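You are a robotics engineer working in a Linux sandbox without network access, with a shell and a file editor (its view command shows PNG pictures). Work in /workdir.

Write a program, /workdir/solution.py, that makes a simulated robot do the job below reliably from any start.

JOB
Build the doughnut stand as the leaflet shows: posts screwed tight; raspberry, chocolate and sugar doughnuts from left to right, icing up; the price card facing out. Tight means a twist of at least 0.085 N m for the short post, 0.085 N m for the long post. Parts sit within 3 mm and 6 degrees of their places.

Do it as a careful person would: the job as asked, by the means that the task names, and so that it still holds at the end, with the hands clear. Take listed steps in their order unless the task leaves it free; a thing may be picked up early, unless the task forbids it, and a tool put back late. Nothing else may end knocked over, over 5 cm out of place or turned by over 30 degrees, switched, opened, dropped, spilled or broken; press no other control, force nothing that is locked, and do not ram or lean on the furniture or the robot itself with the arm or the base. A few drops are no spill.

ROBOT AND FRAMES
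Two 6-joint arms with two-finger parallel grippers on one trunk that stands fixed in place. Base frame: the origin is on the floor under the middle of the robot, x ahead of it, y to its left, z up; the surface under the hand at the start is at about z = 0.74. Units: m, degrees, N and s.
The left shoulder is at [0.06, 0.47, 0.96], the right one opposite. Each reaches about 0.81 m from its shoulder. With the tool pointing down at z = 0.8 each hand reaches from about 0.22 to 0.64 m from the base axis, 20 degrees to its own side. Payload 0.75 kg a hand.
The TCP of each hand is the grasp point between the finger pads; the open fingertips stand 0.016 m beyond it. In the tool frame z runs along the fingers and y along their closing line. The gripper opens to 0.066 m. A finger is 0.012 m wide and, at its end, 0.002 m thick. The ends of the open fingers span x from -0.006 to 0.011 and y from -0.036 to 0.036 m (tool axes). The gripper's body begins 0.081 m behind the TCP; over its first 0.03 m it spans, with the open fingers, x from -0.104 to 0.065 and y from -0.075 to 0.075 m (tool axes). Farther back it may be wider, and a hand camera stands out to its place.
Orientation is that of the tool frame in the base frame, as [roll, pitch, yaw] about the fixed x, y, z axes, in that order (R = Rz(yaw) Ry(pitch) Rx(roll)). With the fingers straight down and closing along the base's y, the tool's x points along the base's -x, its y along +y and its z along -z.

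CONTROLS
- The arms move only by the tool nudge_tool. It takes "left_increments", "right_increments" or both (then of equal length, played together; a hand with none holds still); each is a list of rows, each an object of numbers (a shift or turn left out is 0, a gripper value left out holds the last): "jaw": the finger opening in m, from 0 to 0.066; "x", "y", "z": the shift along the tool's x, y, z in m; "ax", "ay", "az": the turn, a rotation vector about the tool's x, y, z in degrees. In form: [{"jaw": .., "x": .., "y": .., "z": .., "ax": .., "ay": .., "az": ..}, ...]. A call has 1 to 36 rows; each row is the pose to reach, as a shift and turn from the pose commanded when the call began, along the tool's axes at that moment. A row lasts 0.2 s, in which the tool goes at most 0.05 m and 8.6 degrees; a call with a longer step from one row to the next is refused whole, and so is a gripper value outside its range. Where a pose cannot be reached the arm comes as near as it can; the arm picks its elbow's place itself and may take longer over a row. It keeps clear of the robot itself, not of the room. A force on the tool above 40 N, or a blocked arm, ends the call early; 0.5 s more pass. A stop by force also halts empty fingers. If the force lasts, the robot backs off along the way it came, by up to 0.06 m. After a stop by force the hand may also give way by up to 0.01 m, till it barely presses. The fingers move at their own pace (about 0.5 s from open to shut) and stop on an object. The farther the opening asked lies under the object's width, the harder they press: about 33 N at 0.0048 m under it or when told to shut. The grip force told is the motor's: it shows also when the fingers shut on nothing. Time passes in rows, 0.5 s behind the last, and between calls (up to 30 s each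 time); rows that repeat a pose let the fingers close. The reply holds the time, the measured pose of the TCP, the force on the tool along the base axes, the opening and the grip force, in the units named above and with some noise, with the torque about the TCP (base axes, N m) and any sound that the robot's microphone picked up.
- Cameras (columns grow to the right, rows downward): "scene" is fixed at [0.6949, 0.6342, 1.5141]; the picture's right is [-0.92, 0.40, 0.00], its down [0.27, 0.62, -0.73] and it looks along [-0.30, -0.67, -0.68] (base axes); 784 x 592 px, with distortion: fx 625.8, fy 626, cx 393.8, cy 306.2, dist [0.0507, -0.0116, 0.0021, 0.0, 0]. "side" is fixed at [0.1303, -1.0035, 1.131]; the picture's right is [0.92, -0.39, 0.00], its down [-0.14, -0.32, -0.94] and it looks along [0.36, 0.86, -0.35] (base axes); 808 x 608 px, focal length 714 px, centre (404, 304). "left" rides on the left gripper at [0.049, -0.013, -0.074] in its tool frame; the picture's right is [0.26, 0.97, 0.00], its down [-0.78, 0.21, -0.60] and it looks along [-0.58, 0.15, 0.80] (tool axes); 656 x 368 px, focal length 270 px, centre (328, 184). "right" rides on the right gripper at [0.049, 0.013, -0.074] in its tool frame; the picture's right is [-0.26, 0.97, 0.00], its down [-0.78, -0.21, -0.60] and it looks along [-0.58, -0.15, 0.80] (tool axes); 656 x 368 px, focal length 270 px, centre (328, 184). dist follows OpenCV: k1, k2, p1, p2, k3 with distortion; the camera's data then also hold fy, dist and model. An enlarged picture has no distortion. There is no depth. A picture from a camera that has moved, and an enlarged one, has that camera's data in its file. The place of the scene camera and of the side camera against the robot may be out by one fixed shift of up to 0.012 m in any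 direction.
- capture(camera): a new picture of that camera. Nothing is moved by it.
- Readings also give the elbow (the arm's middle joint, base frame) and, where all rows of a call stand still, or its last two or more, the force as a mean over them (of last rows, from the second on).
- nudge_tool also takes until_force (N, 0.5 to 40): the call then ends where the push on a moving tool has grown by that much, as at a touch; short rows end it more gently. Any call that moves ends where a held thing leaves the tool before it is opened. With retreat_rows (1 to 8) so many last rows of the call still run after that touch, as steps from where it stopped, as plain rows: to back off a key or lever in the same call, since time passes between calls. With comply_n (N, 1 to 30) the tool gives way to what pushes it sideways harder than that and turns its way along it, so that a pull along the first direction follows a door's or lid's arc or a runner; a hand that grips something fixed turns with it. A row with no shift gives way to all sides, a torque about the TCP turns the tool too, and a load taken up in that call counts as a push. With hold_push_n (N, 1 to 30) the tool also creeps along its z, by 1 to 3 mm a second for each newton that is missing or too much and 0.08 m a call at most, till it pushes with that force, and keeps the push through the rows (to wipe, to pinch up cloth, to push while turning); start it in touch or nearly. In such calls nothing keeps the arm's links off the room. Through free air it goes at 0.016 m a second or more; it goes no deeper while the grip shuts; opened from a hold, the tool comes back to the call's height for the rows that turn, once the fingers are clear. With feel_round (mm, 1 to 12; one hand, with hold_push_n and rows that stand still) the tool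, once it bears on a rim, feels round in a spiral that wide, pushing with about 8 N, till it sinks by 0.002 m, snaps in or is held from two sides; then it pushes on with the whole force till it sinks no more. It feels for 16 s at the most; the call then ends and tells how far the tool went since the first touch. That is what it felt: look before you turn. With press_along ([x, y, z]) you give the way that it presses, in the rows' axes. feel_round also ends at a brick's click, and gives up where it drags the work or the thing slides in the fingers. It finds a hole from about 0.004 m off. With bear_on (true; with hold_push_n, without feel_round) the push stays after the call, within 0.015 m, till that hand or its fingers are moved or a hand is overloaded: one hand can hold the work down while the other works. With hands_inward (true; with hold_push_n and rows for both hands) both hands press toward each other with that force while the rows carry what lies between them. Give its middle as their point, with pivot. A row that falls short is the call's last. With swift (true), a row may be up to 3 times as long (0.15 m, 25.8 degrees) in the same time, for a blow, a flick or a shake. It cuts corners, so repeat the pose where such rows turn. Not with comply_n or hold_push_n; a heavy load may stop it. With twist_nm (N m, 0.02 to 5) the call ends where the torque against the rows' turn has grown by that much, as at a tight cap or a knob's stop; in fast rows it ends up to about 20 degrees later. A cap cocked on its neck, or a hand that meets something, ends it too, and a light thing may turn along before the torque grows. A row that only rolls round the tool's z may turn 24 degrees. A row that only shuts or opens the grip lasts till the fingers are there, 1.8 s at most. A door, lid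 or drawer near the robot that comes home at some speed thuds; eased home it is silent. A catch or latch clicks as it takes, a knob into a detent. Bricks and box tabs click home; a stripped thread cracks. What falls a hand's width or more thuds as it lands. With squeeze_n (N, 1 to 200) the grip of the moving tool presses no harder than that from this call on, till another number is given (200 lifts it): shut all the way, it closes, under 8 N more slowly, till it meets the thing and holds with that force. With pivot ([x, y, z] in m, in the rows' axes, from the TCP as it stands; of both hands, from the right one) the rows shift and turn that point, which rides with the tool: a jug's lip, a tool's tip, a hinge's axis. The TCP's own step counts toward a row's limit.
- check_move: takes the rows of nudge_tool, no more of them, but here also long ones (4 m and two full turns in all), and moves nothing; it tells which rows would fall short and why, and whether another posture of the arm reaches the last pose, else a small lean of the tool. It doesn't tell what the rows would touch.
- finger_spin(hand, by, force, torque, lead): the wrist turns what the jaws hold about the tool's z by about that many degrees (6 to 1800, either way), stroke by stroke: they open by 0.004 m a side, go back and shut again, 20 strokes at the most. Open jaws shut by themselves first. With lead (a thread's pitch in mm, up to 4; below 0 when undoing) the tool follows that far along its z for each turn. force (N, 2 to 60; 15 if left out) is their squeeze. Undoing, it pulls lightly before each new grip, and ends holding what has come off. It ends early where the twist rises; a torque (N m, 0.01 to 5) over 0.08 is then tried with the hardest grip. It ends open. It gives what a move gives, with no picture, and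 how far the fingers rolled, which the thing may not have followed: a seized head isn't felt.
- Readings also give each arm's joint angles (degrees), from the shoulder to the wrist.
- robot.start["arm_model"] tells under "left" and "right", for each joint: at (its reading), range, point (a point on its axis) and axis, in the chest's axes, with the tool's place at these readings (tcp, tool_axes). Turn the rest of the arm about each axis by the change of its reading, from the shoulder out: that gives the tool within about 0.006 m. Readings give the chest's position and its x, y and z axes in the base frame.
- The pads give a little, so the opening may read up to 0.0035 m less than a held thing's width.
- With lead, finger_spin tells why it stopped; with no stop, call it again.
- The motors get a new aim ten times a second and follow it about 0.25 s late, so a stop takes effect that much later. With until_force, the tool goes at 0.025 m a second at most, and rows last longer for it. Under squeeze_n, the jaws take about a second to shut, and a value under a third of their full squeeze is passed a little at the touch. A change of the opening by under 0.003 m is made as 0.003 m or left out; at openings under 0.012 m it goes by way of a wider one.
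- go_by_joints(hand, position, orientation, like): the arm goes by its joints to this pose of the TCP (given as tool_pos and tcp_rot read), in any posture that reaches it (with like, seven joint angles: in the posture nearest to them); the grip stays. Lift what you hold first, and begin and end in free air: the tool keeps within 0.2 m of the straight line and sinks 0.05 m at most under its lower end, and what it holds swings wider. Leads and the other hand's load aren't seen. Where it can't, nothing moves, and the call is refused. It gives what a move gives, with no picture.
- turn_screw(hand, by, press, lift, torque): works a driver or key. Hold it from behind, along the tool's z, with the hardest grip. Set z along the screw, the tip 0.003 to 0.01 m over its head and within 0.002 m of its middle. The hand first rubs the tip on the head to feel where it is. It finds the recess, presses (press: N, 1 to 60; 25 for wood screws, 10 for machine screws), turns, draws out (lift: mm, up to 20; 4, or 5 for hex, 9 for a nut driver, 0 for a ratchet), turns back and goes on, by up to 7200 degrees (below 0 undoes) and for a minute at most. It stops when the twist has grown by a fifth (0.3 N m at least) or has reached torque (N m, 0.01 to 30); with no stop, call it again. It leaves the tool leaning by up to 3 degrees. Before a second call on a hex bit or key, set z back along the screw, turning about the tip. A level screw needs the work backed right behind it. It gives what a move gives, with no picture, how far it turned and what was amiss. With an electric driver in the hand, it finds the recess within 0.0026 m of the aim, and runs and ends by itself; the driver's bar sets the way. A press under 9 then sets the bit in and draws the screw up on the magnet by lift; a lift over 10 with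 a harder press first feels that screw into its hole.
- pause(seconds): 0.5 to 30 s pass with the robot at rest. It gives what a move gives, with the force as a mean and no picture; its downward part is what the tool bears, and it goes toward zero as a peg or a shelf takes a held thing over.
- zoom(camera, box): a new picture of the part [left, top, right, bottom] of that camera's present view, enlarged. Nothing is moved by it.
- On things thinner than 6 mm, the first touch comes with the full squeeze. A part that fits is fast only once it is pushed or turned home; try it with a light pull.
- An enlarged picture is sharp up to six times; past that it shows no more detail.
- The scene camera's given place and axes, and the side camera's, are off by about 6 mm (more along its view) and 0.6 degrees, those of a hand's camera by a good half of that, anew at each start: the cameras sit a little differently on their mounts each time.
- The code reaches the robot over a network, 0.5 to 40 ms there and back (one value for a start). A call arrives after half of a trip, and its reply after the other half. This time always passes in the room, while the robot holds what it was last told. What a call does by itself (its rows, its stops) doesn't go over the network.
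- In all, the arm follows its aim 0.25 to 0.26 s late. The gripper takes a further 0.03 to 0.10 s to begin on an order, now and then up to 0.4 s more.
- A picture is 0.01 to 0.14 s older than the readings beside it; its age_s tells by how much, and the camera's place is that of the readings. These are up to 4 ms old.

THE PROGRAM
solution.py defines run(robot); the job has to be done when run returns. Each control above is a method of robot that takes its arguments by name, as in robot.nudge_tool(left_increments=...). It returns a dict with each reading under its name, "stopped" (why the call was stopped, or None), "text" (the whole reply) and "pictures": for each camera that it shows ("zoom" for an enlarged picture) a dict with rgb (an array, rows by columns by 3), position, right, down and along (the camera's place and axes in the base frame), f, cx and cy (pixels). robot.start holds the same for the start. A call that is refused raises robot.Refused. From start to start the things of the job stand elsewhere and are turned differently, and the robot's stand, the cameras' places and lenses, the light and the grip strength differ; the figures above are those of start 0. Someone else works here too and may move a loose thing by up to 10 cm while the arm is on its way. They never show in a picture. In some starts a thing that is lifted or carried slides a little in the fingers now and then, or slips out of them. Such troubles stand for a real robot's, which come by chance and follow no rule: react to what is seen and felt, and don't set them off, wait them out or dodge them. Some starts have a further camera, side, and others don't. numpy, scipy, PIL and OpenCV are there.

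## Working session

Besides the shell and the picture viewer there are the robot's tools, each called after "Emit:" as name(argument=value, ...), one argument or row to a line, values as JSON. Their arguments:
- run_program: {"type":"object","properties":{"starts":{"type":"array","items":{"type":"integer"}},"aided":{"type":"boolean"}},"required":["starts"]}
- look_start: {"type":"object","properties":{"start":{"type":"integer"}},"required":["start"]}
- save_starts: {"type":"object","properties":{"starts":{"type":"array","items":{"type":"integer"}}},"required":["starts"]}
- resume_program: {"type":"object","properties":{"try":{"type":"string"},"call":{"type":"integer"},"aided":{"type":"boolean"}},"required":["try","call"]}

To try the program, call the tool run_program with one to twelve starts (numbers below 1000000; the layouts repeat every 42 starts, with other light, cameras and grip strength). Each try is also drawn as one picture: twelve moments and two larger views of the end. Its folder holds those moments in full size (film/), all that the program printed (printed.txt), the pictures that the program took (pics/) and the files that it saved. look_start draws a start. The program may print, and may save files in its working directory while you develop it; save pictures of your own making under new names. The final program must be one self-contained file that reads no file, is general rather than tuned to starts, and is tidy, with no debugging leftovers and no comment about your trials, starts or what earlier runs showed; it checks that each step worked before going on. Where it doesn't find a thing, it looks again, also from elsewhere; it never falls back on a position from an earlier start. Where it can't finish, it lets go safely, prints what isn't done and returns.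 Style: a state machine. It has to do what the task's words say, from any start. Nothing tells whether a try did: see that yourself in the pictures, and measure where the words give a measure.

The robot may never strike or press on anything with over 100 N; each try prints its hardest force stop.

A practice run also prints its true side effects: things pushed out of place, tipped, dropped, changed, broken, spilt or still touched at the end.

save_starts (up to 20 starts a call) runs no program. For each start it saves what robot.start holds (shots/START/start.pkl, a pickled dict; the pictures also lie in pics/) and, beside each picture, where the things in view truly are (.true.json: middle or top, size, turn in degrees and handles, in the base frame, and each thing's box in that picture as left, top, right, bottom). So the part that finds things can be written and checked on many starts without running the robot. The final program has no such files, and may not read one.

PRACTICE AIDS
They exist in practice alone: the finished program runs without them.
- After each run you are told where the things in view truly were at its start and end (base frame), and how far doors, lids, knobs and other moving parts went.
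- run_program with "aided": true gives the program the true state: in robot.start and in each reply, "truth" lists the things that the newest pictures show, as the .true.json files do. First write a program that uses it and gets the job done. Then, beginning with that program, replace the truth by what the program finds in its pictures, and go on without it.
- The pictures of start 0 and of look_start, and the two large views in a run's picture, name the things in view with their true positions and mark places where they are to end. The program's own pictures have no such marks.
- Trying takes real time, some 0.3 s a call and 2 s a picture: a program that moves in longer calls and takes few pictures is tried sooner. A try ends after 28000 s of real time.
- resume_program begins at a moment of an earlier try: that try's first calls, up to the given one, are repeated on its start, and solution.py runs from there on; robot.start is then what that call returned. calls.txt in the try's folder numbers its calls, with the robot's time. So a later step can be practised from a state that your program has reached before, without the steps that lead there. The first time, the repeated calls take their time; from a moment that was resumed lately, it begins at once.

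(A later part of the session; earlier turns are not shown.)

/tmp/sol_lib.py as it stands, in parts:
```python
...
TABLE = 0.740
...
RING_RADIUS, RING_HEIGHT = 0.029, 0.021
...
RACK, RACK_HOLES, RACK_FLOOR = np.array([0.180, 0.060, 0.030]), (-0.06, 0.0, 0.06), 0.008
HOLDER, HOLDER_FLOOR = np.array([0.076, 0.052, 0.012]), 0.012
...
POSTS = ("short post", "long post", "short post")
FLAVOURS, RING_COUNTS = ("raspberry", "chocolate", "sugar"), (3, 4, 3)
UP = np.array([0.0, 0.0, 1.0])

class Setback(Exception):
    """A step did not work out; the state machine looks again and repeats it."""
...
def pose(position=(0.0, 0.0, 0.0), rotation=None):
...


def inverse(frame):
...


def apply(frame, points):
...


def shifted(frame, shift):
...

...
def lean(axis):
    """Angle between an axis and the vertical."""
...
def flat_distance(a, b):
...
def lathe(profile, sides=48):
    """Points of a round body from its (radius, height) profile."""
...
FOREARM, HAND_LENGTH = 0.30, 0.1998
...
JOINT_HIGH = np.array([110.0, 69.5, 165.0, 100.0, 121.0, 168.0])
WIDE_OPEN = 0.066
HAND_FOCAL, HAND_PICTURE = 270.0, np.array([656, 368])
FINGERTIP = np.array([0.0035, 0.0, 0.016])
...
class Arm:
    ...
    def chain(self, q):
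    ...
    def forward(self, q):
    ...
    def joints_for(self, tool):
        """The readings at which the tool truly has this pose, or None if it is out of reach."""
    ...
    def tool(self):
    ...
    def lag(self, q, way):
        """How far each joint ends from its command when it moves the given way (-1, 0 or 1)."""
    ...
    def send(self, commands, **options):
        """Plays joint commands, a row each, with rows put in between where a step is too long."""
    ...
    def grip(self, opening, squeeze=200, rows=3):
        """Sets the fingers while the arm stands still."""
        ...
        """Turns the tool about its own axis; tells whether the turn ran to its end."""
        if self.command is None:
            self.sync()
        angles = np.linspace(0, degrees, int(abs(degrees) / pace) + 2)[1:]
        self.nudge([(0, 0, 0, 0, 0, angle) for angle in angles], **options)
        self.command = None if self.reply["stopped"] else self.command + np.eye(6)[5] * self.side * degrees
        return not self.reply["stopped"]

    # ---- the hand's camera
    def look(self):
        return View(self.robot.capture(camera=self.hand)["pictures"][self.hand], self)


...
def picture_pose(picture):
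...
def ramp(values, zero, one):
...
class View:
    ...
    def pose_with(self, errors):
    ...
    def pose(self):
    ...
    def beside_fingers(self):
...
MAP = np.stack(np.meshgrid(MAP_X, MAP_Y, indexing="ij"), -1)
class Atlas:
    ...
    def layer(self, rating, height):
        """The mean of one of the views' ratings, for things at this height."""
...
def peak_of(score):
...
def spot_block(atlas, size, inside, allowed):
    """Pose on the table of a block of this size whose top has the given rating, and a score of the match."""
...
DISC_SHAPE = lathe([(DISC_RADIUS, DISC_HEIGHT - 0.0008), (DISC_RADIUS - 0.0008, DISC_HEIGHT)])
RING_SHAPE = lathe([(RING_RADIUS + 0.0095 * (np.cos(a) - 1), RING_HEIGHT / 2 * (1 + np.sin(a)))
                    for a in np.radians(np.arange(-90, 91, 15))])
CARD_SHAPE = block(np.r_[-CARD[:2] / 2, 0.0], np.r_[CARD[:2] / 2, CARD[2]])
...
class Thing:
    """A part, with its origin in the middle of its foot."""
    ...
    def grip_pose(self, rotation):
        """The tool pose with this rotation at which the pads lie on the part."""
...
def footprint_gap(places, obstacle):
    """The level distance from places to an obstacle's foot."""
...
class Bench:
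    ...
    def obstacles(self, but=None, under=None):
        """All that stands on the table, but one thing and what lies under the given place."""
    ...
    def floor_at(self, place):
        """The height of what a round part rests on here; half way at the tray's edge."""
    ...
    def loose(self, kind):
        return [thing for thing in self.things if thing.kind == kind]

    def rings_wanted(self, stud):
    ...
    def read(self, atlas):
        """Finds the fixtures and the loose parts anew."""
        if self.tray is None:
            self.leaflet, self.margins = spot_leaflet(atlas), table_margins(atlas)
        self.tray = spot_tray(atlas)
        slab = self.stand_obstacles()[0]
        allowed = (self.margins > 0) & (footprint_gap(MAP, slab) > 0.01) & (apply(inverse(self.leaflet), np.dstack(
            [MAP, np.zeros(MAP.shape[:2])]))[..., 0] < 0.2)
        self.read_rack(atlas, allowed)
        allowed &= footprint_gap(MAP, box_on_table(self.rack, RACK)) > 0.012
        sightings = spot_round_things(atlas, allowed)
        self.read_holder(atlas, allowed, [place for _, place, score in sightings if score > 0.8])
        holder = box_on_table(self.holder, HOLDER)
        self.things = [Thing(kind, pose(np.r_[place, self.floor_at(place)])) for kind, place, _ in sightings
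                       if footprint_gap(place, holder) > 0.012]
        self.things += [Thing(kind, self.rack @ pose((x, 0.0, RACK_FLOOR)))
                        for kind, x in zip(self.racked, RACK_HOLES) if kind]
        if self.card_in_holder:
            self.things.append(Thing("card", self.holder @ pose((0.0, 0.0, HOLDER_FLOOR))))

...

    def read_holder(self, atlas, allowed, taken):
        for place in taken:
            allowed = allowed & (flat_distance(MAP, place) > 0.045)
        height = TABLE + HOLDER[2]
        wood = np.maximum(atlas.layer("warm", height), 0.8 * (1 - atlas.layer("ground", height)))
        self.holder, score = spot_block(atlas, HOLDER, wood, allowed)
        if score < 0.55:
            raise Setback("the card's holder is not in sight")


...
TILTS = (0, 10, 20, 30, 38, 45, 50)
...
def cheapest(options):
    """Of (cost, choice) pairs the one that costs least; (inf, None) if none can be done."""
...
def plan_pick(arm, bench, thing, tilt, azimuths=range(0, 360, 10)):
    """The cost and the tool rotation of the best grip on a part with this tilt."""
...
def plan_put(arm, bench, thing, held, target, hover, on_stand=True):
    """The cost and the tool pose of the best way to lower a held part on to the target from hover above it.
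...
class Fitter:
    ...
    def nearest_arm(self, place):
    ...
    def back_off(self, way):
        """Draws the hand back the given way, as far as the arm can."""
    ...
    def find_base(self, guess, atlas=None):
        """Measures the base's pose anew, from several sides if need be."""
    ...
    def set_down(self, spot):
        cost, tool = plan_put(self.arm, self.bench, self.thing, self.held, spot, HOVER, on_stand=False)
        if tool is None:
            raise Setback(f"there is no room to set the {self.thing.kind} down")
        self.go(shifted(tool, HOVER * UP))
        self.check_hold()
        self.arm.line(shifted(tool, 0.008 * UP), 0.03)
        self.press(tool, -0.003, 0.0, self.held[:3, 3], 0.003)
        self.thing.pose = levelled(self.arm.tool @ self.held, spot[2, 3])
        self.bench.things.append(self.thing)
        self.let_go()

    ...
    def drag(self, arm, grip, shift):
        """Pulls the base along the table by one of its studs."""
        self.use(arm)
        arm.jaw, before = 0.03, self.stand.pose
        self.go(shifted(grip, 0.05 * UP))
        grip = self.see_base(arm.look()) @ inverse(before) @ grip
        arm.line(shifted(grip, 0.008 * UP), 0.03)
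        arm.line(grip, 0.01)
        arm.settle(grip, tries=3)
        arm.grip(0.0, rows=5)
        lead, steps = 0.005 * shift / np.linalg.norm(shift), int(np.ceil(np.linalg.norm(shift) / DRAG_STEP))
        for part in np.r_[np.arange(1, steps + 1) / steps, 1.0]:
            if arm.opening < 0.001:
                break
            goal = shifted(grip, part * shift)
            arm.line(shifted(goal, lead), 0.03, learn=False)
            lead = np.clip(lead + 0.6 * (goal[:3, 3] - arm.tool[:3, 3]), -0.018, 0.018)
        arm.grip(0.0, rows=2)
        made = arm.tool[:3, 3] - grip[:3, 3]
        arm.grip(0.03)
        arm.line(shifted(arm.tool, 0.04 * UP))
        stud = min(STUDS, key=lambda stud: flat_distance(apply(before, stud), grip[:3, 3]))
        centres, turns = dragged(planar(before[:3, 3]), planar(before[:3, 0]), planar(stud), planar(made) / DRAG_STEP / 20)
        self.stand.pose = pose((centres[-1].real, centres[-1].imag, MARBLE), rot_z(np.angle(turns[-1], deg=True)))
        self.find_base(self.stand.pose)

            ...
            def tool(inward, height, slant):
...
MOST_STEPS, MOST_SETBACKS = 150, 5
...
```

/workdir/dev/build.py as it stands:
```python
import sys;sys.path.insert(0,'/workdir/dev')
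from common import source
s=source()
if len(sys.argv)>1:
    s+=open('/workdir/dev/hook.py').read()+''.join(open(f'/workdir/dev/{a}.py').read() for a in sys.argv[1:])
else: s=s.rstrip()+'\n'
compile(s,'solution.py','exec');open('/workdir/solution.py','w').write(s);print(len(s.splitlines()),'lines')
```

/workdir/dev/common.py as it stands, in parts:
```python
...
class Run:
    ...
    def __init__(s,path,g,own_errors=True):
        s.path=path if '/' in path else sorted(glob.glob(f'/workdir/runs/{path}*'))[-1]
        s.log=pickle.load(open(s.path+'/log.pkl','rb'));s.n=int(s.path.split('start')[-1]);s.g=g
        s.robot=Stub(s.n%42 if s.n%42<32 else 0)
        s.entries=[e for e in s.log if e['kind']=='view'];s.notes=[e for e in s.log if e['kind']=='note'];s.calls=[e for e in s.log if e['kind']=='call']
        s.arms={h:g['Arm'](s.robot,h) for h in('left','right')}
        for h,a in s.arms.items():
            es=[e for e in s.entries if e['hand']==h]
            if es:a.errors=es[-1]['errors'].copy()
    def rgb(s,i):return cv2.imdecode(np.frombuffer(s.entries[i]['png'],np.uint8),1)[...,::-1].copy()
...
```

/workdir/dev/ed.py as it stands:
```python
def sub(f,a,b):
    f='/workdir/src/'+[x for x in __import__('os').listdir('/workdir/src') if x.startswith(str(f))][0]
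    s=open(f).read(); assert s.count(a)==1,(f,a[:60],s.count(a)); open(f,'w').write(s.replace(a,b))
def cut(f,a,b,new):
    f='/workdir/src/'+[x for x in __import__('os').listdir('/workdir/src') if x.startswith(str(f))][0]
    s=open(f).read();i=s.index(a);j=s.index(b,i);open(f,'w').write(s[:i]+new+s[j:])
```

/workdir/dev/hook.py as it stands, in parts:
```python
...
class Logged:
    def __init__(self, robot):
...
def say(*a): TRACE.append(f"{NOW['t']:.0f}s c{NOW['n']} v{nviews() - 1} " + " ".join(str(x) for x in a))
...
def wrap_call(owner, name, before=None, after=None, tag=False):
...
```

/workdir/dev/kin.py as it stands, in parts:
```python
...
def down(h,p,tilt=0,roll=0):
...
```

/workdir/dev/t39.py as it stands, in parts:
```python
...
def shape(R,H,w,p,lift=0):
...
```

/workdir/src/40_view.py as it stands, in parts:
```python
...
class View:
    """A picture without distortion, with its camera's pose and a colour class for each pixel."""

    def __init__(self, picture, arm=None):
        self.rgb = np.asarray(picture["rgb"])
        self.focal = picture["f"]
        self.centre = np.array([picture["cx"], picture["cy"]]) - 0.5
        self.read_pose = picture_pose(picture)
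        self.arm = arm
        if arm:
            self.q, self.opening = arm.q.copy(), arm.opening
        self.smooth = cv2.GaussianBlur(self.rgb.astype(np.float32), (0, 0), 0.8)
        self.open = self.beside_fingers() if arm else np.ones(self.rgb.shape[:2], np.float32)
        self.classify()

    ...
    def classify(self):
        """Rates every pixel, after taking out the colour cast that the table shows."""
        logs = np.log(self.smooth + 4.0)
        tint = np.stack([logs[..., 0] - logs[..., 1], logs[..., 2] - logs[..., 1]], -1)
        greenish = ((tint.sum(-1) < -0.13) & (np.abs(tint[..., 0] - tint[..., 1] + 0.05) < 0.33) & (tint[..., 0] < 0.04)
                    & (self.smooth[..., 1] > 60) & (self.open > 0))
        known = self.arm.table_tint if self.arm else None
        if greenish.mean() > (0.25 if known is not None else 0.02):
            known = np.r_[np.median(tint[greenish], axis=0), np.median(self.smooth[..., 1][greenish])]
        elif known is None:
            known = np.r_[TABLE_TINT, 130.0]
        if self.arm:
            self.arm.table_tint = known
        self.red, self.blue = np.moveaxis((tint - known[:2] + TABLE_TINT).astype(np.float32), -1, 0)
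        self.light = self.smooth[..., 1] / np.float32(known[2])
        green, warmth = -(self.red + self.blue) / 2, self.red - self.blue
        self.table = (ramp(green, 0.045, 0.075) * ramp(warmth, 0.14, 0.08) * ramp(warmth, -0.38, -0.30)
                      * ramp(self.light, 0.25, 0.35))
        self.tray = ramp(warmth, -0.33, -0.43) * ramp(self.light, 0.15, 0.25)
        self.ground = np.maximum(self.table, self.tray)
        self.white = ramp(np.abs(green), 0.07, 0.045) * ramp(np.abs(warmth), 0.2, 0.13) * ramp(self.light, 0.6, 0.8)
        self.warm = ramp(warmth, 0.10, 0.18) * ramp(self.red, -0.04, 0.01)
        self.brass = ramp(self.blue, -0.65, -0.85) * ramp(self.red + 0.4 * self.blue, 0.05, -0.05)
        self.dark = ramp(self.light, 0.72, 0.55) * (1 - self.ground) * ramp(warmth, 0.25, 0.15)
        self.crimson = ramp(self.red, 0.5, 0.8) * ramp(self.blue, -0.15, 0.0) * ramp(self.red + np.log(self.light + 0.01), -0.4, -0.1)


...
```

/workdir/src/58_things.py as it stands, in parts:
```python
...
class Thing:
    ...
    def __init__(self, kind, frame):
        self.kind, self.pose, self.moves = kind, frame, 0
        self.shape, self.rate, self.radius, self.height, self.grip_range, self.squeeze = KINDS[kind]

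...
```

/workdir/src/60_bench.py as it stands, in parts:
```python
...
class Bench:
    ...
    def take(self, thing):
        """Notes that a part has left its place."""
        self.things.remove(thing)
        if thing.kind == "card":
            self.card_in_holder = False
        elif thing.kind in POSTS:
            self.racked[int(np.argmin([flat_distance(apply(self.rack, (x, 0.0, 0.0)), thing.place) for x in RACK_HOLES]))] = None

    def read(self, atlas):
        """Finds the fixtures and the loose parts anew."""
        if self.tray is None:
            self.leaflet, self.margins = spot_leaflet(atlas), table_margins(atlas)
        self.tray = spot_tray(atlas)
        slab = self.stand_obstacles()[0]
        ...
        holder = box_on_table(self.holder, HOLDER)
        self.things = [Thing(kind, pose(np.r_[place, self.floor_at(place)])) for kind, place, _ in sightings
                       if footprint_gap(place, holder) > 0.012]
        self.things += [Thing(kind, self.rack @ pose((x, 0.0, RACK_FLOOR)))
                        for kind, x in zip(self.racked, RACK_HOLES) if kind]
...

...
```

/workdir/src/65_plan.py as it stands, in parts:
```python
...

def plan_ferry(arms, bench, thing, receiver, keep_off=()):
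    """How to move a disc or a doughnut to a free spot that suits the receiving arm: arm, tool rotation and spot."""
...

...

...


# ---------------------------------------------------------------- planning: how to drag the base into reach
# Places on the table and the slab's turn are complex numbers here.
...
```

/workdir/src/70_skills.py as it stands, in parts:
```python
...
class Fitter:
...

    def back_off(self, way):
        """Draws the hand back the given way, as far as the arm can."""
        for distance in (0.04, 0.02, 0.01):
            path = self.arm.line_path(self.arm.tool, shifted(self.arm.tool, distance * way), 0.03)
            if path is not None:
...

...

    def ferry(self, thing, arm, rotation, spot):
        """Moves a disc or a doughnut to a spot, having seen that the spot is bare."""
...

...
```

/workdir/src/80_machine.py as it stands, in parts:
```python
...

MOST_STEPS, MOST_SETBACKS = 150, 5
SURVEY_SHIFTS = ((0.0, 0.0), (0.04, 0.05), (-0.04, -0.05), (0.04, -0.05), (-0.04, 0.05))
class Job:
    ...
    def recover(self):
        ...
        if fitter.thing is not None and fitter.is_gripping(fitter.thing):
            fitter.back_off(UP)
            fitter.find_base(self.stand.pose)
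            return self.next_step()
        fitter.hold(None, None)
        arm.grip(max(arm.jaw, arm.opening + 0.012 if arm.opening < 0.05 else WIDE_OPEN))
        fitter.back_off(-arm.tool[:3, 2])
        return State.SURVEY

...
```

```bash
cd /workdir/dev && python3 - <<'E'
from ed import *
import re
# --- haul
sub(30,'''    # ---- the hand's camera
''','''    def haul(self, shift):
        """Pulls a heavy load along a level line, easing its weight, for as far as the arm's strength goes."""
        start, length = self.tool, np.linalg.norm(shift)
        force = 5.0 * shift / length + 3.0 * UP
        for _ in range(40):
            made = (self.tool[:3, 3] - start[:3, 3]) @ shift / length
            behind, aim = (shifted(start, shift * min(1.0, along / length) + 0.0005 * UP) for along in (made, made + 0.01))
            origin, q = self.joints_for(behind), self.joints_for(aim)
            if made > length - 0.004 or self.opening < 0.001 or origin is None or q is None:
                return
            _, points, axes = self.chain(q)
            way = np.sign(q - origin) * (np.abs(q - origin) > 0.1)
            command = q - self.lag(q, way) + COMPLIANCE * (np.cross(axes, aim[:3, 3] - points) @ force)
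            if np.linalg.norm(self.forward(command)[:3, 3] - self.forward(self.q)[:3, 3]) > MOST_LEAD:
                return
            self.send([(self.command + command) / 2, command])
            force += (200.0, 200.0, 1000.0) * (aim[:3, 3] - self.tool[:3, 3])
            force[2] = np.clip(force[2], -3.0, 9.0)

    # ---- the hand's camera
''')
sub(30,'''WIDE_OPEN = 0.066
''','''COMPLIANCE = np.array([0.75, 0.15, 0.15, 0.5, 0.4, 0.0])    # how far each joint gives, in degrees a newton metre
MOST_LEAD = 0.07                                            # an arm that trails its command by more counts as blocked
WIDE_OPEN = 0.066
''')
cut(70,'''        lead, steps = 0.005 * shift''','''        arm.grip(0.0, rows=2)''','''        arm.haul(shift)
''')
# --- ring outline
sub(58,'''RING_SHAPE = lathe([(RING_RADIUS + 0.0095 * (np.cos(a) - 1), RING_HEIGHT / 2 * (1 + np.sin(a)))
''','''# A doughnut's coating makes its outline sit a little high.
RING_SHAPE = lathe([(0.019 + 0.0095 * np.cos(a), 0.0015 + RING_HEIGHT / 2 * (1 + np.sin(a)))
''')
# --- holder
cut(60,'''    def read_holder(self, atlas, allowed, taken):''','''            raise Setback("the card's holder is not in sight")''','''    def read_holder(self, atlas, allowed, sightings):
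        likely = allowed * (1.0 if self.holder is None else flat_distance(MAP, self.holder[:3, 3]) < 0.13)
        for _, place, score in sightings:
            likely = likely * (1 - 0.5 * ramp(score, 0.8, 0.9) * (flat_distance(MAP, place) < 0.04))
        height = TABLE + HOLDER[2]
        wood = np.maximum(atlas.layer("warm", height), 0.8 * (1 - atlas.layer("ground", height)))
        holder, score = spot_block(atlas, HOLDER, wood, likely)
        if score > 0.55:
            self.holder = holder
        elif self.holder is None:
''')
sub(60,'self.read_holder(atlas, allowed, [place for _, place, score in sightings if score > 0.8])','self.read_holder(atlas, allowed, sightings)')
sub(60,'''        return [thing for thing in self.things if thing.kind == kind]
''','''        """The surest sightings of a kind, no more of them than are still wanted."""
        wanted = PART_COUNTS[kind] - sum(kinds.count(kind) for kinds in self.built)
        return [thing for thing in self.things if thing.kind == kind][:wanted]
''')
sub(10,'''UP = np.array''','''PART_COUNTS = {"disc": 3, "short post": 2, "long post": 1, "card": 1, **dict(zip(FLAVOURS, RING_COUNTS))}
UP = np.array''')
sub(70,'self.bench.things.append(self.thing)','self.bench.things.insert(0, self.thing)')
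s=open('common.py').read()
s=s.replace("s.path=path if '/' in path else sorted(","s.path=path if '/' in path else f'/workdir/runs/{path}' if os.path.isdir(f'/workdir/runs/{path}') else sorted(")
open('common.py','w').write(s)
E
grep -n "read_pose\|if arm\|self.arm else\|if self.arm" ../src/*.py
```

```text
../src/35_room.py:27:    return points if arm.load is None else np.vstack([points, arm.load])
../src/40_view.py:21:        self.read_pose = picture_pose(picture)
../src/40_view.py:23:        if arm:
../src/40_view.py:26:        self.open = self.beside_fingers() if arm else np.ones(self.rgb.shape[:2], np.float32)
../src/40_view.py:34:        return self.pose_with(self.arm.errors) if self.arm else self.read_pose
../src/40_view.py:66:        margin = int(self.focal * (0.015 if self.arm.errors.any() else 0.06))
../src/40_view.py:75:        known = self.arm.table_tint if self.arm else None
../src/40_view.py:80:        if self.arm:
../src/55_calib.py:90:        if arm not in self.tips:
../src/70_skills.py:64:            if arm not in self.stand.tips:
../src/80_machine.py:132:        arm.grip(max(arm.jaw, arm.opening + 0.012 if arm.opening < 0.05 else WIDE_OPEN))
```

```bash
cd /workdir/dev && python3 - <<'E'
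from ed import *
cut(65,'''def plan_ferry(arms''','''# ---------------------------------------------------------------- planning: how to drag''','''def spot_strains(bench, thing, receiver, keep_off=()):
    """For each cell of the map, how ill it suits as a spot for the receiving arm to take a part from."""
    others = [part for part in bench.obstacles(but=thing) if part is not bench.tray] + list(keep_off)
    gap = np.min([footprint_gap(MAP, part) for part in others], axis=0)
    free = (gap > 0.042) & (bench.margins > 0.05) & (np.abs(footprint_gap(MAP, bench.tray)) > 0.04)
    return np.where(free, 25 * np.maximum(flat_distance(MAP, receiver.shoulder) - 0.56, 0.0)
                    + 4 * ramp(gap, 0.09, 0.042) ** 2 + 2 * flat_distance(MAP, thing.place), np.inf)


def plan_spot(arm, bench, thing, held, strains, tries=4):
    """The cost and the pose of the best spot on which the arm can set a held part down."""
    reach = 0.575 + HAND_LENGTH * np.sin(np.radians(lean(held[:3, 2])))
    strains = np.where(flat_distance(MAP, arm.shoulder) < reach, strains, np.inf)
    for _ in range(tries):
        place, least = peak_of(-strains)
        if least == -np.inf:
            break
        spot = pose(np.r_[place, bench.floor_at(place)])
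        cost = plan_put(arm, bench, thing, held, spot, 0.04, on_stand=False)[0]
        if cost < np.inf:
            return cost - least, spot
        strains[flat_distance(MAP, place) < 0.03] = np.inf
    return np.inf, None


def plan_ferry(arms, bench, thing, receiver, keep_off=()):
    """How to move a disc or a doughnut to a free spot that suits the receiving arm: arm, tool rotation and spot."""
    reach = np.inf if keep_off else max(flat_distance(thing.place, receiver.shoulder) - 0.04, 0.55)
    strains = np.where((flat_distance(MAP, receiver.shoulder) < reach) & (flat_distance(MAP, thing.place) > 0.03),
                       spot_strains(bench, thing, receiver, keep_off), np.inf)

    def option(arm, tilt):
        cost, rotation = plan_pick(arm, bench, thing, tilt)
        if rotation is None:
            return np.inf, None
        put, spot = plan_spot(arm, bench, thing, inverse(thing.grip_pose(rotation)) @ thing.pose, strains)
        return cost + put + tilt / 20, (arm, rotation, spot)

    return cheapest(option(arm, tilt) for arm in arms for tilt in TILTS)


''')
sub(70,'''        for distance in (0.04, 0.02, 0.01):
            path''','''        for distance in np.arange(most, 0.005, -0.01):
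            path''')
sub(70,'def back_off(self, way):','def back_off(self, way, most):')
sub(70,'''    def ferry(self''','''    def put_aside(self):
        """Sets the held part down on a free spot, so that it can be taken with a better grip."""
        strains = spot_strains(self.bench, self.thing, self.nearest_arm(self.stand.pose[:3, 3]))
        spot = plan_spot(self.arm, self.bench, self.thing, self.held, strains, tries=30)[1]
        if spot is None:
            raise Setback(f"there is no spot for the {self.thing.kind}")
        self.set_down(spot)

    def ferry(self''')
sub(58,'self.kind, self.pose, self.moves = kind, frame, 0','self.kind, self.pose = kind, frame\n        self.moves = self.setbacks = 0')
sub(80,'''            fitter.back_off(UP)
            fitter.find_base(self.stand.pose)
''','''            fitter.back_off(UP, 0.12)
            fitter.find_base(self.stand.pose)
            fitter.thing.setbacks += 1
            if fitter.thing.setbacks % 2 == 0 and fitter.thing.kind != "card":
                fitter.put_aside()
''')
sub(80,'fitter.back_off(-arm.tool[:3, 2])','fitter.back_off(-arm.tool[:3, 2], 0.04)')
sub(80,'MOST_STEPS, MOST_SETBACKS = 150, 5','MOST_STEPS, MOST_SETBACKS = 150, 8')
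sub(60,'''        elif thing.kind in POSTS:
            self.racked[int(np.argmin([flat_distance(apply(self.rack, (x, 0.0, 0.0)), thing.place) for x in RACK_HOLES]))] = None
''','''        for hole, x in enumerate(RACK_HOLES):
            if flat_distance(apply(self.rack, (x, 0.0, 0.0)), thing.place) < 0.02:
                self.racked[hole] = None
''')
sub(60,'''        self.things = [Thing(kind, pose(np.r_[place, self.floor_at(place)])) for kind, place, _ in sightings
                       if footprint_gap(place, holder) > 0.012]
''','''        self.things = [thing for thing in self.things if thing.kind in POSTS and thing.setbacks]
        self.things += [Thing(kind, pose(np.r_[place, self.floor_at(place)])) for kind, place, _ in sightings
                        if footprint_gap(place, holder) > 0.012]
''')
# view cleanup
sub(40,'def __init__(self, picture, arm=None):','def __init__(self, picture, arm):')
sub(40,'''        self.read_pose = picture_pose(picture)
        self.arm = arm
        if arm:
            self.q, self.opening = arm.q.copy(), arm.opening
''','''        self.arm, self.q, self.opening = arm, arm.q.copy(), arm.opening
''')
sub(40,'self.open = self.beside_fingers() if arm else np.ones(self.rgb.shape[:2], np.float32)','self.open = self.beside_fingers()')
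sub(40,'return self.pose_with(self.arm.errors) if self.arm else self.read_pose','return self.pose_with(self.arm.errors)')
sub(40,'known = self.arm.table_tint if self.arm else None','known = self.arm.table_tint')
sub(40,'''        if self.arm:
            self.arm.table_tint = known
''','''        self.arm.table_tint = known
''')
sub(40,'''"""A picture without distortion, with its camera's pose and a colour class for each pixel."""''','''"""A picture of a hand's camera, with that camera's pose and colour ratings for each pixel."""''')
E
cat >> hook.py <<'E'
wrap_call(Arm, "haul", after=lambda r, a, s: say("   hauled", a.tool[:3, 3] * 1e3, a.reply[a.hand + "_force"], a.opening))
wrap_call(Fitter, "put_aside", tag=True, before=lambda f: say("put_aside"))
E
cd .. && python3 dev/build.py none
```

```text
2264 lines
```

Emit:
run_program(
  starts=[5,0,3,6,7,8],
)

```text
start 5: the program ran to its end; ended at 1343 s after 921 calls; force stops 0; side effects: none; picture: runs/029_start5/film.png
truly, at the start (base frame, m): marble stand base middle [0.427, 0.074, 0.762], turned -59.0 degrees; price card middle [0.357, 0.316, 0.775], turned -105.0 degrees; slate disc middle [0.513, 0.502, 0.744], turned 26.0 degrees; mini raspberry doughnut middle [0.472, -0.222, 0.756], turned 90.0 degrees; mini raspberry doughnut middle [0.706, -0.252, 0.752], turned -166.0 degrees; mini raspberry doughnut middle [0.399, -0.4, 0.75], turned -65.0 degrees; slate disc middle [0.411, 0.495, 0.744], turned -145.0 degrees; mini chocolate doughnut middle [0.387, -0.223, 0.756], turned -69.0 degrees; mini chocolate doughnut middle [0.557, -0.137, 0.756], turned -2.0 degrees; mini chocolate doughnut middle [0.557, -0.307, 0.756], turned 65.0 degrees; mini chocolate doughnut middle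 [0.472, -0.137, 0.756], turned 132.0 degrees; slate disc middle [0.615, 0.152, 0.744], turned 87.0 degrees; mini sugar doughnut middle [0.472, -0.307, 0.756], turned -161.0 degrees; mini sugar doughnut middle [0.688, -0.355, 0.754], turned -101.0 degrees; mini sugar doughnut middle [0.557, -0.222, 0.756], turned -27.0 degrees; short post middle [0.606, 0.375, 0.79], turned -91.0 degrees
truly, at the end (base frame, m): marble stand base middle [0.357, 0.063, 0.762], turned -86.0 degrees; price card middle [0.309, 0.06, 0.791], turned -86.0 degrees; slate disc middle [0.373, 0.15, 0.772], turned -31.0 degrees; mini raspberry doughnut middle [0.372, 0.152, 0.787], turned 100.0 degrees; mini raspberry doughnut middle [0.373, 0.15, 0.829], turned -120.0 degrees; mini raspberry doughnut middle [0.371, 0.148, 0.808], turned -154.0 degrees; slate disc middle [0.379, 0.064, 0.772], turned 178.0 degrees; mini chocolate doughnut middle [0.38, 0.067, 0.85], turned -82.0 degrees; mini chocolate doughnut middle [0.378, 0.065, 0.829], turned 22.0 degrees; mini chocolate doughnut middle [0.379, 0.065, 0.808], turned 107.0 degrees; mini chocolate doughnut middle [0.378, 0.066, 0.787], turned 155.0 degrees; slate disc middle [0.384, -0.02, 0.772], turned 67.0 degrees; mini sugar doughnut middle [0.385, -0.02, 0.787], turned -107.0 degrees; mini sugar doughnut middle [0.384, -0.021, 0.829], turned -28.0 degrees; mini sugar doughnut middle [0.385, -0.021, 0.808], turned 56.0 degrees; short post middle [0.373, 0.149, 0.819], turned -164.0 degrees
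calls 921 t 1343.5 views 150 cpu 44

start 0: the program did not end by itself; ended at 135 s after 75 calls; force stops 0; side effects: none; picture: runs/029_start0/film.png
truly, at the start (base frame, m): marble stand base middle [0.43, -0.06, 0.762], turned -79.0 degrees; price card middle [0.292, 0.256, 0.775], turned -67.0 degrees; slate disc middle [0.318, 0.363, 0.744], turned -24.0 degrees; mini raspberry doughnut middle [0.407, -0.419, 0.756], turned 86.0 degrees; mini raspberry doughnut middle [0.653, -0.346, 0.75], turned 78.0 degrees; mini raspberry doughnut middle [0.283, -0.552, 0.754], turned -113.0 degrees; slate disc middle [0.572, 0.033, 0.744], turned 9.0 degrees; mini chocolate doughnut middle [0.322, -0.436, 0.756], turned 80.0 degrees; mini chocolate doughnut middle [0.497, -0.34, 0.756], turned -6.0 degrees; mini chocolate doughnut middle [0.486, -0.509, 0.756], turned 61.0 degrees; mini chocolate doughnut middle [0.412, -0.334, 0.756], turned 128.0 degrees; slate disc middle [0.289, 0.062, 0.744], turned -77.0 degrees; mini sugar doughnut middle [0.401, -0.503, 0.756], turned -165.0 degrees; mini sugar doughnut middle [0.57, -0.515, 0.756], turned -98.0 degrees; mini sugar doughnut middle [0.491, -0.424, 0.756], turned -31.0 degrees; short post middle [0.433, 0.268, 0.79], turned -83.0 degrees
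truly, at the end (base frame, m): marble stand base middle [0.43, -0.06, 0.762], turned -79.0 degrees; price card middle [0.292, 0.256, 0.775], turned -67.0 degrees; slate disc middle [0.318, 0.363, 0.744], turned -24.0 degrees; mini raspberry doughnut middle [0.407, -0.419, 0.756], turned 86.0 degrees; mini raspberry doughnut middle [0.653, -0.346, 0.75], turned 78.0 degrees; mini raspberry doughnut middle [0.283, -0.552, 0.754], turned -113.0 degrees; slate disc middle [0.572, 0.033, 0.744], turned 9.0 degrees; mini chocolate doughnut middle [0.322, -0.436, 0.756], turned 80.0 degrees; mini chocolate doughnut middle [0.497, -0.34, 0.756], turned -6.0 degrees; mini chocolate doughnut middle [0.486, -0.509, 0.756], turned 61.0 degrees; mini chocolate doughnut middle [0.412, -0.334, 0.756], turned 128.0 degrees; slate disc middle [0.289, 0.062, 0.744], turned -77.0 degrees; mini sugar doughnut middle [0.401, -0.503, 0.756], turned -165.0 degrees; mini sugar doughnut middle [0.57, -0.515, 0.756], turned -98.0 degrees; mini sugar doughnut middle [0.491, -0.424, 0.756], turned -31.0 degrees; short post middle [0.433, 0.268, 0.79], turned -83.0 degrees

start 3: the program ran to its end; ended at 729 s after 477 calls; force stops 0; side effects: none; picture: runs/029_start3/film.png
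truly, at the start (base frame, m): marble stand base middle [0.462, -0.06, 0.762], turned -5.0 degrees; price card middle [0.321, 0.309, 0.775], turned -97.0 degrees; slate disc middle [0.391, 0.082, 0.744], turned 168.0 degrees; mini raspberry doughnut middle [0.367, -0.352, 0.756], turned 106.0 degrees; mini raspberry doughnut middle [0.572, -0.29, 0.756], turned -23.0 degrees; mini raspberry doughnut middle [0.278, -0.484, 0.756], turned -121.0 degrees; slate disc middle [0.289, 0.122, 0.744], turned 51.0 degrees; mini chocolate doughnut middle [0.286, -0.375, 0.756], turned -53.0 degrees; mini chocolate doughnut middle [0.444, -0.229, 0.756], turned 179.0 degrees; mini chocolate doughnut middle [0.472, -0.411, 0.756], turned 81.0 degrees; mini chocolate doughnut middle [0.344, -0.27, 0.756], turned 148.0 degrees; slate disc middle [0.555, 0.082, 0.744], turned -172.0 degrees; mini sugar doughnut middle [0.391, -0.434, 0.756], turned -145.0 degrees; mini sugar doughnut middle [0.554, -0.387, 0.756], turned -78.0 degrees; mini sugar doughnut middle [0.449, -0.329, 0.756], turned -11.0 degrees; short post middle [0.49, 0.319, 0.79], turned -93.0 degrees
truly, at the end (base frame, m): marble stand base middle [0.351, 0.063, 0.762], turned -13.0 degrees; price card middle [0.321, 0.309, 0.775], turned -97.0 degrees; slate disc middle [0.307, 0.102, 0.772], turned 151.0 degrees; mini raspberry doughnut middle [0.367, -0.352, 0.756], turned 106.0 degrees; mini raspberry doughnut middle [0.572, -0.29, 0.756], turned -23.0 degrees; mini raspberry doughnut middle [0.278, -0.484, 0.756], turned -121.0 degrees; slate disc middle [0.233, -0.169, 0.744], turned -85.0 degrees; mini chocolate doughnut middle [0.286, -0.375, 0.756], turned -53.0 degrees; mini chocolate doughnut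 middle [0.444, -0.229, 0.756], turned 179.0 degrees; mini chocolate doughnut middle [0.472, -0.411, 0.756], turned 81.0 degrees; mini chocolate doughnut middle [0.344, -0.27, 0.756], turned 148.0 degrees; slate disc middle [0.555, 0.082, 0.744], turned -172.0 degrees; mini sugar doughnut middle [0.391, -0.434, 0.756], turned -145.0 degrees; mini sugar doughnut middle [0.554, -0.387, 0.756], turned -78.0 degrees; mini sugar doughnut middle [0.449, -0.329, 0.756], turned -11.0 degrees; short post middle [0.49, 0.319, 0.79], turned -93.0 degrees
205s Setback in PLACE_BASE: the left arm was stopped: stopped in row 9 (left hand): the held thing left the tool; the commanded pose is now the measured one
418s Setback in DISCS: the fingers missed the disc
462s Setback in SURVEY: row 1 steps farther than a row can; nothing moved
542s Setback in DISCS: the fingers missed the disc
596s Setback in SURVEY: the base is not in sight
678s Setback in DISCS: the fingers missed the disc
725s Setback in SURVEY: row 1 steps farther than a row can; nothing moved
727s Setback in RECOVER: row 1 steps farther than a row can; nothing moved
728s Setback in RECOVER: row 1 steps farther than a row can; nothing moved
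728s Traceback (most recent call last):
  File "solution.py", line 2129, in call
    reply = getattr(self._r, name)(**kw)
           ~~~~~~~~~~~~^^
Refused: row 1 steps farther than a row can; nothing moved

calls 472 t 728.5 views 167 cpu 42

start 6: the program did not end by itself; ended at 179 s after 93 calls; force stops 0; side effects: none; picture: runs/029_start6/film.png
truly, at the start (base frame, m): marble stand base middle [0.506, 0.077, 0.762], turned -98.0 degrees; price card middle [0.395, 0.36, 0.775], turned -96.0 degrees; slate disc middle [0.632, 0.323, 0.744], turned 6.0 degrees; mini raspberry doughnut middle [0.427, -0.264, 0.756], turned 91.0 degrees; mini raspberry doughnut middle [0.597, -0.262, 0.756], turned 158.0 degrees; mini raspberry doughnut middle [0.289, -0.398, 0.753], turned 131.0 degrees; slate disc middle [0.416, 0.515, 0.744], turned 32.0 degrees; mini chocolate doughnut middle [0.342, -0.265, 0.756], turned -68.0 degrees; mini chocolate doughnut middle [0.511, -0.178, 0.756], turned -1.0 degrees; mini chocolate doughnut middle [0.513, -0.348, 0.756], turned 66.0 degrees; mini chocolate doughnut middle [0.426, -0.179, 0.756], turned 133.0 degrees; slate disc middle [0.362, 0.151, 0.744], turned -111.0 degrees; mini sugar doughnut middle [0.413, -0.384, 0.756], turned -28.0 degrees; mini sugar doughnut middle [0.628, -0.397, 0.755], turned 34.0 degrees; mini sugar doughnut middle [0.512, -0.263, 0.756], turned -26.0 degrees; short post middle [0.541, 0.379, 0.79], turned -98.0 degrees
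truly, at the end (base frame, m): marble stand base middle [0.506, 0.077, 0.762], turned -98.0 degrees; price card middle [0.395, 0.36, 0.775], turned -96.0 degrees; slate disc middle [0.632, 0.323, 0.744], turned 6.0 degrees; mini raspberry doughnut middle [0.427, -0.264, 0.756], turned 91.0 degrees; mini raspberry doughnut middle [0.597, -0.262, 0.756], turned 158.0 degrees; mini raspberry doughnut middle [0.289, -0.398, 0.753], turned 131.0 degrees; slate disc middle [0.416, 0.515, 0.744], turned 32.0 degrees; mini chocolate doughnut middle [0.342, -0.265, 0.756], turned -68.0 degrees; mini chocolate doughnut middle [0.511, -0.178, 0.756], turned -1.0 degrees; mini chocolate doughnut middle [0.513, -0.348, 0.756], turned 66.0 degrees; mini chocolate doughnut middle [0.426, -0.179, 0.756], turned 133.0 degrees; slate disc middle [0.327, 0.226, 0.744], turned -101.0 degrees; mini sugar doughnut middle [0.413, -0.384, 0.756], turned -28.0 degrees; mini sugar doughnut middle [0.628, -0.397, 0.755], turned 34.0 degrees; mini sugar doughnut middle [0.512, -0.263, 0.756], turned -26.0 degrees; short post middle [0.541, 0.379, 0.79], turned -98.0 degrees

start 7: the program did not end by itself; ended at 155 s after 76 calls; force stops 0; side effects: none; picture: runs/029_start7/film.png
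truly, at the start (base frame, m): marble stand base middle [0.413, -0.001, 0.762], turned -18.0 degrees; price card middle [0.278, 0.232, 0.775], turned -96.0 degrees; slate disc middle [0.439, 0.501, 0.744], turned 42.0 degrees; mini raspberry doughnut middle [0.395, -0.313, 0.756], turned 98.0 degrees; mini raspberry doughnut middle [0.563, -0.288, 0.756], turned 165.0 degrees; mini raspberry doughnut middle [0.303, -0.44, 0.756], turned -37.0 degrees; slate disc middle [0.655, 0.409, 0.744], turned 114.0 degrees; mini chocolate doughnut middle [0.311, -0.325, 0.756], turned -61.0 degrees; mini chocolate doughnut middle [0.466, -0.216, 0.756], turned 6.0 degrees; mini chocolate doughnut middle [0.491, -0.384, 0.756], turned 73.0 degrees; mini chocolate doughnut middle [0.382, -0.228, 0.756], turned 140.0 degrees; slate disc middle [0.409, 0.163, 0.744], turned 16.0 degrees; mini sugar doughnut middle [0.407, -0.397, 0.756], turned -153.0 degrees; mini sugar doughnut middle [0.612, -0.422, 0.754], turned -62.0 degrees; mini sugar doughnut middle [0.479, -0.3, 0.756], turned -19.0 degrees; short post middle [0.48, 0.334, 0.79], turned -60.0 degrees
truly, at the end (base frame, m): marble stand base middle [0.413, -0.001, 0.762], turned -18.0 degrees; price card middle [0.278, 0.232, 0.775], turned -96.0 degrees; slate disc middle [0.439, 0.501, 0.744], turned 42.0 degrees; mini raspberry doughnut middle [0.395, -0.313, 0.756], turned 98.0 degrees; mini raspberry doughnut middle [0.563, -0.288, 0.756], turned 165.0 degrees; mini raspberry doughnut middle [0.303, -0.44, 0.756], turned -37.0 degrees; slate disc middle [0.655, 0.409, 0.744], turned 114.0 degrees; mini chocolate doughnut middle [0.311, -0.325, 0.756], turned -61.0 degrees; mini chocolate doughnut middle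 [0.466, -0.216, 0.756], turned 6.0 degrees; mini chocolate doughnut middle [0.491, -0.384, 0.756], turned 73.0 degrees; mini chocolate doughnut middle [0.382, -0.228, 0.756], turned 140.0 degrees; slate disc middle [0.409, 0.163, 0.744], turned 16.0 degrees; mini sugar doughnut middle [0.407, -0.397, 0.756], turned -153.0 degrees; mini sugar doughnut middle [0.612, -0.422, 0.754], turned -62.0 degrees; mini sugar doughnut middle [0.479, -0.3, 0.756], turned -19.0 degrees; short post middle [0.48, 0.334, 0.79], turned -60.0 degrees

start 8: the program ran to its end; ended at 3184 s after 2351 calls; force stops 0; side effects: none; picture: runs/029_start8/film.png
truly, at the start (base frame, m): marble stand base middle [0.473, -0.047, 0.762], turned 1.0 degrees; price card middle [0.352, 0.331, 0.775], turned -61.0 degrees; slate disc middle [0.362, 0.13, 0.744], turned 28.0 degrees; mini raspberry doughnut middle [0.397, -0.275, 0.756], turned 90.0 degrees; mini raspberry doughnut middle [0.568, -0.275, 0.756], turned 157.0 degrees; mini raspberry doughnut middle [0.388, -0.501, 0.75], turned 55.0 degrees; slate disc middle [0.525, 0.113, 0.744], turned -130.0 degrees; mini chocolate doughnut middle [0.312, -0.275, 0.756], turned -69.0 degrees; mini chocolate doughnut middle [0.481, -0.177, 0.756], turned -174.0 degrees; mini chocolate doughnut middle [0.482, -0.36, 0.756], turned 65.0 degrees; mini chocolate doughnut middle [0.397, -0.19, 0.756], turned 132.0 degrees; slate disc middle [0.264, 0.028, 0.744], turned -37.0 degrees; mini sugar doughnut middle [0.381, -0.381, 0.756], turned -180.0 degrees; mini sugar doughnut middle [0.711, -0.296, 0.75], turned -152.0 degrees; mini sugar doughnut middle [0.482, -0.275, 0.756], turned -27.0 degrees; short post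 middle [0.581, 0.282, 0.79], turned -67.0 degrees
truly, at the end (base frame, m): marble stand base middle [0.47, -0.03, 0.762], turned 1.0 degrees; price card middle [0.352, 0.331, 0.775], turned -61.0 degrees; slate disc middle [0.319, 0.177, 0.744], turned 25.0 degrees; mini raspberry doughnut middle [0.397, -0.275, 0.756], turned 90.0 degrees; mini raspberry doughnut middle [0.568, -0.275, 0.756], turned 157.0 degrees; mini raspberry doughnut middle [0.388, -0.501, 0.75], turned 55.0 degrees; slate disc middle [0.282, -0.107, 0.744], turned -140.0 degrees; mini chocolate doughnut middle [0.312, -0.275, 0.756], turned -69.0 degrees; mini chocolate doughnut middle [0.481, -0.177, 0.756], turned -174.0 degrees; mini chocolate doughnut middle [0.482, -0.36, 0.756], turned 65.0 degrees; mini chocolate doughnut middle [0.397, -0.19, 0.756], turned 132.0 degrees; slate disc middle [0.453, 0.238, 0.744], turned 3.0 degrees; mini sugar doughnut middle [0.381, -0.381, 0.756], turned -180.0 degrees; mini sugar doughnut middle [0.711, -0.296, 0.75], turned -152.0 degrees; mini sugar doughnut middle [0.482, -0.275, 0.756], turned -27.0 degrees; short post middle [0.581, 0.282, 0.79], turned -67.0 degrees
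194s Setback in PLACE_BASE: the left arm was stopped: stopped in row 8 (left hand): the held thing left the tool; the commanded pose is now the measured one
calls 2351 t 3184.4 views 353 cpu 244
```

```bash
cd /workdir && for s in 0 6 7; do ls runs/029_start$s; cat runs/029_start$s/printed.txt; tail -3 runs/029_start$s/calls.txt | cut -c1-200; done; free -m; ulimit -a | grep -i "mem\|cpu"; cat /sys/fs/cgroup/memory.max; grep -v "veins\|   fit\|held " runs/029_start3/trace.txt | head -90
```

```text
calls.txt
film
film.png
pics
printed.txt
solution.py
73 130.2 s capture
74 135.4 s nudge_tool
75 135.4 s capture
calls.txt
film
film.png
pics
printed.txt
solution.py
91 176.5 s nudge_tool
92 177.8 s nudge_tool
93 179.2 s nudge_tool
calls.txt
film
film.png
pics
printed.txt
solution.py
74 151.5 s capture
75 155.3 s nudge_tool
76 155.3 s capture
               total        used        free      shared  buff/cache   available
Mem:            3984         334        3341          13         535        3650
Swap:              0           0           0
max locked memory           (kbytes, -l) 8192
max memory size             (kbytes, -m) unlimited
cpu time                   (seconds, -t) unlimited
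virtual memory              (kbytes, -v) unlimited
0s c0 v-1 survey
29s c21 v8 calibrate
74s c39 v16 calibrated 0.83 6
107s c59 v25 calibrate
149s c76 v33 calibrated 0.99 14
149s c76 v33 bench {'disc': 3, 'card': 1, 'raspberry': 3, 'chocolate': 4, 'sugar': 3, 'short post': 2, 'long post': 1} ['long post', 'short post', 'short post'] base [462.7 -59.4] -5
149s c76 v33 == call 76 PLACE_BASE
149s c76 v33 drag right [-77.3  20.7   0. ] tilt 0
172s c91 v34    hauled [356.6 -20.1 789.6] [16.1, 1.0, -6.1] 0.0054
176s c94 v34 find_base
178s c96 v35    base [434.5 -49.9] -4
178s c96 v35 == call 96 PLACE_BASE
178s c96 v35 ferry
192s c99 v36 pick left disc [392.  80. 740.] tilt 20 az -50
202s c108 v39    picked True 0.056 32.9
202s c108 v39 set_down [ 232. -148.  740.]
205s c109 v39    at send < follow < glide < travel < go < set_down < ferry < place_base < work
210s c113 v39 survey
262s c150 v57 find_base
265s c152 v58 bench {'disc': 2, 'card': 1, 'raspberry': 3, 'chocolate': 4, 'sugar': 3, 'short post': 2, 'long post': 1} ['long post', 'short post', 'short post'] base [433.5 -50.3] -4
265s c152 v58 == call 152 PLACE_BASE
265s c152 v58 ferry
272s c154 v59 pick right disc [288. 120. 740.] tilt 30 az 70
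283s c164 v62    picked True 0.0557 32.9
283s c164 v62 set_down [ 232. -168.  740.]
296s c167 v62    press -55.5 of 0.0 [1.6 0.3]
298s c169 v62 == call 169 PLACE_BASE
298s c169 v62 drag left [-42.5  73.6   0. ] tilt 0
322s c178 v63    hauled [358.5 -20.4 801.7] [-1.7, 4.0, -1.5] 0.0
325s c181 v63 find_base
329s c183 v64    base [434.1 -49.5] -5
329s c183 v64 == call 183 PLACE_BASE
329s c183 v64 drag left [-42.5  73.6   0. ] tilt 0
353s c203 v65    hauled [310.4  51.6 792.9] [11.1, -12.7, -8.8] 0.0054
356s c206 v65 find_base
360s c208 v66    base [384.5   3.8] -18
360s c208 v66 == call 208 PLACE_BASE
360s c208 v66 drag left [-35.   60.6   0. ] tilt 0
382s c226 v67    hauled [359.9  86.7 786.3] [8.3, -14.4, -6.9] 0.0054
385s c229 v67 find_base
389s c231 v68    base [352.3  63.2] -13
389s c231 v68 == call 231 DISCS
389s c231 v68 pick right disc [ 233.6 -167.7  740. ] tilt 10 az 60
418s c242 v70 PRINT Setback in DISCS: the fingers missed the disc
418s c242 v70    at pick < fetch < discs < work
423s c245 v70 survey
462s c275 v84 PRINT Setback in SURVEY: row 1 steps farther than a row can; nothing moved
462s c275 v84    at _answer < nudge < send < follow < glide < travel < look_at < survey < survey < work
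465s c277 v84 survey
518s c315 v102 find_base
521s c317 v103 bench {'disc': 2, 'card': 1, 'raspberry': 3, 'chocolate': 4, 'sugar': 3, 'short post': 2, 'long post': 1} ['long post', 'short post', 'short post'] base [352.  63.] -13
521s c317 v103 == call 317 DISCS
521s c317 v103 pick right disc [ 236. -168.  740.] tilt 10 az 60
542s c327 v105 PRINT Setback in DISCS: the fingers missed the disc
542s c327 v105    at pick < fetch < discs < work
546s c330 v105 survey
588s c368 v123 find_base
596s c377 v127 PRINT Setback in SURVEY: the base is not in sight
596s c377 v127    at find_base < survey < survey < work
600s c379 v127 survey
651s c417 v145 find_base
655s c419 v146 bench {'disc': 2, 'card': 1, 'raspberry': 3, 'chocolate': 4, 'sugar': 3, 'short post': 2, 'long post': 1} ['long post', 'short post', 'short post'] base [351.9  63.5] -13
655s c419 v146 == call 419 DISCS
655s c419 v146 pick right disc [ 232. -172.  740.] tilt 10 az 60
678s c429 v148 PRINT Setback in DISCS: the fingers missed the disc
678s c429 v148    at pick < fetch < discs < work
683s c432 v148 survey
725s c470 v166 find_base
725s c470 v166 PRINT Setback in SURVEY: row 1 steps farther than a row can; nothing moved
725s c470 v166    at _answer < nudge < send < follow < glide < travel < look_at < find_base < survey < survey < work
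727s c471 v166 PRINT Setback in RECOVER: row 1 steps farther than a row can; nothing moved
727s c471 v166    at _answer < nudge < send < grip < recover < work
728s c472 v166 PRINT Setback in RECOVER: row 1 steps farther than a row can; nothing moved
728s c472 v166    at _answer < nudge < send < grip < recover < work
728s c472 v166 PRINT Traceback (most recent call last):
  File "solution.py", line 2129, in call
    reply = getattr(self._r, name)(**kw)
           ~~~~~~~~~~~~^^
Refused: row 1 steps farther than a row can; nothing moved

728s c472 v166    at _answer < nudge < send < follow < glide < travel < park < finish < work < full < runcat: /sys/fs/cgroup/memory.max: No such file or directory
```

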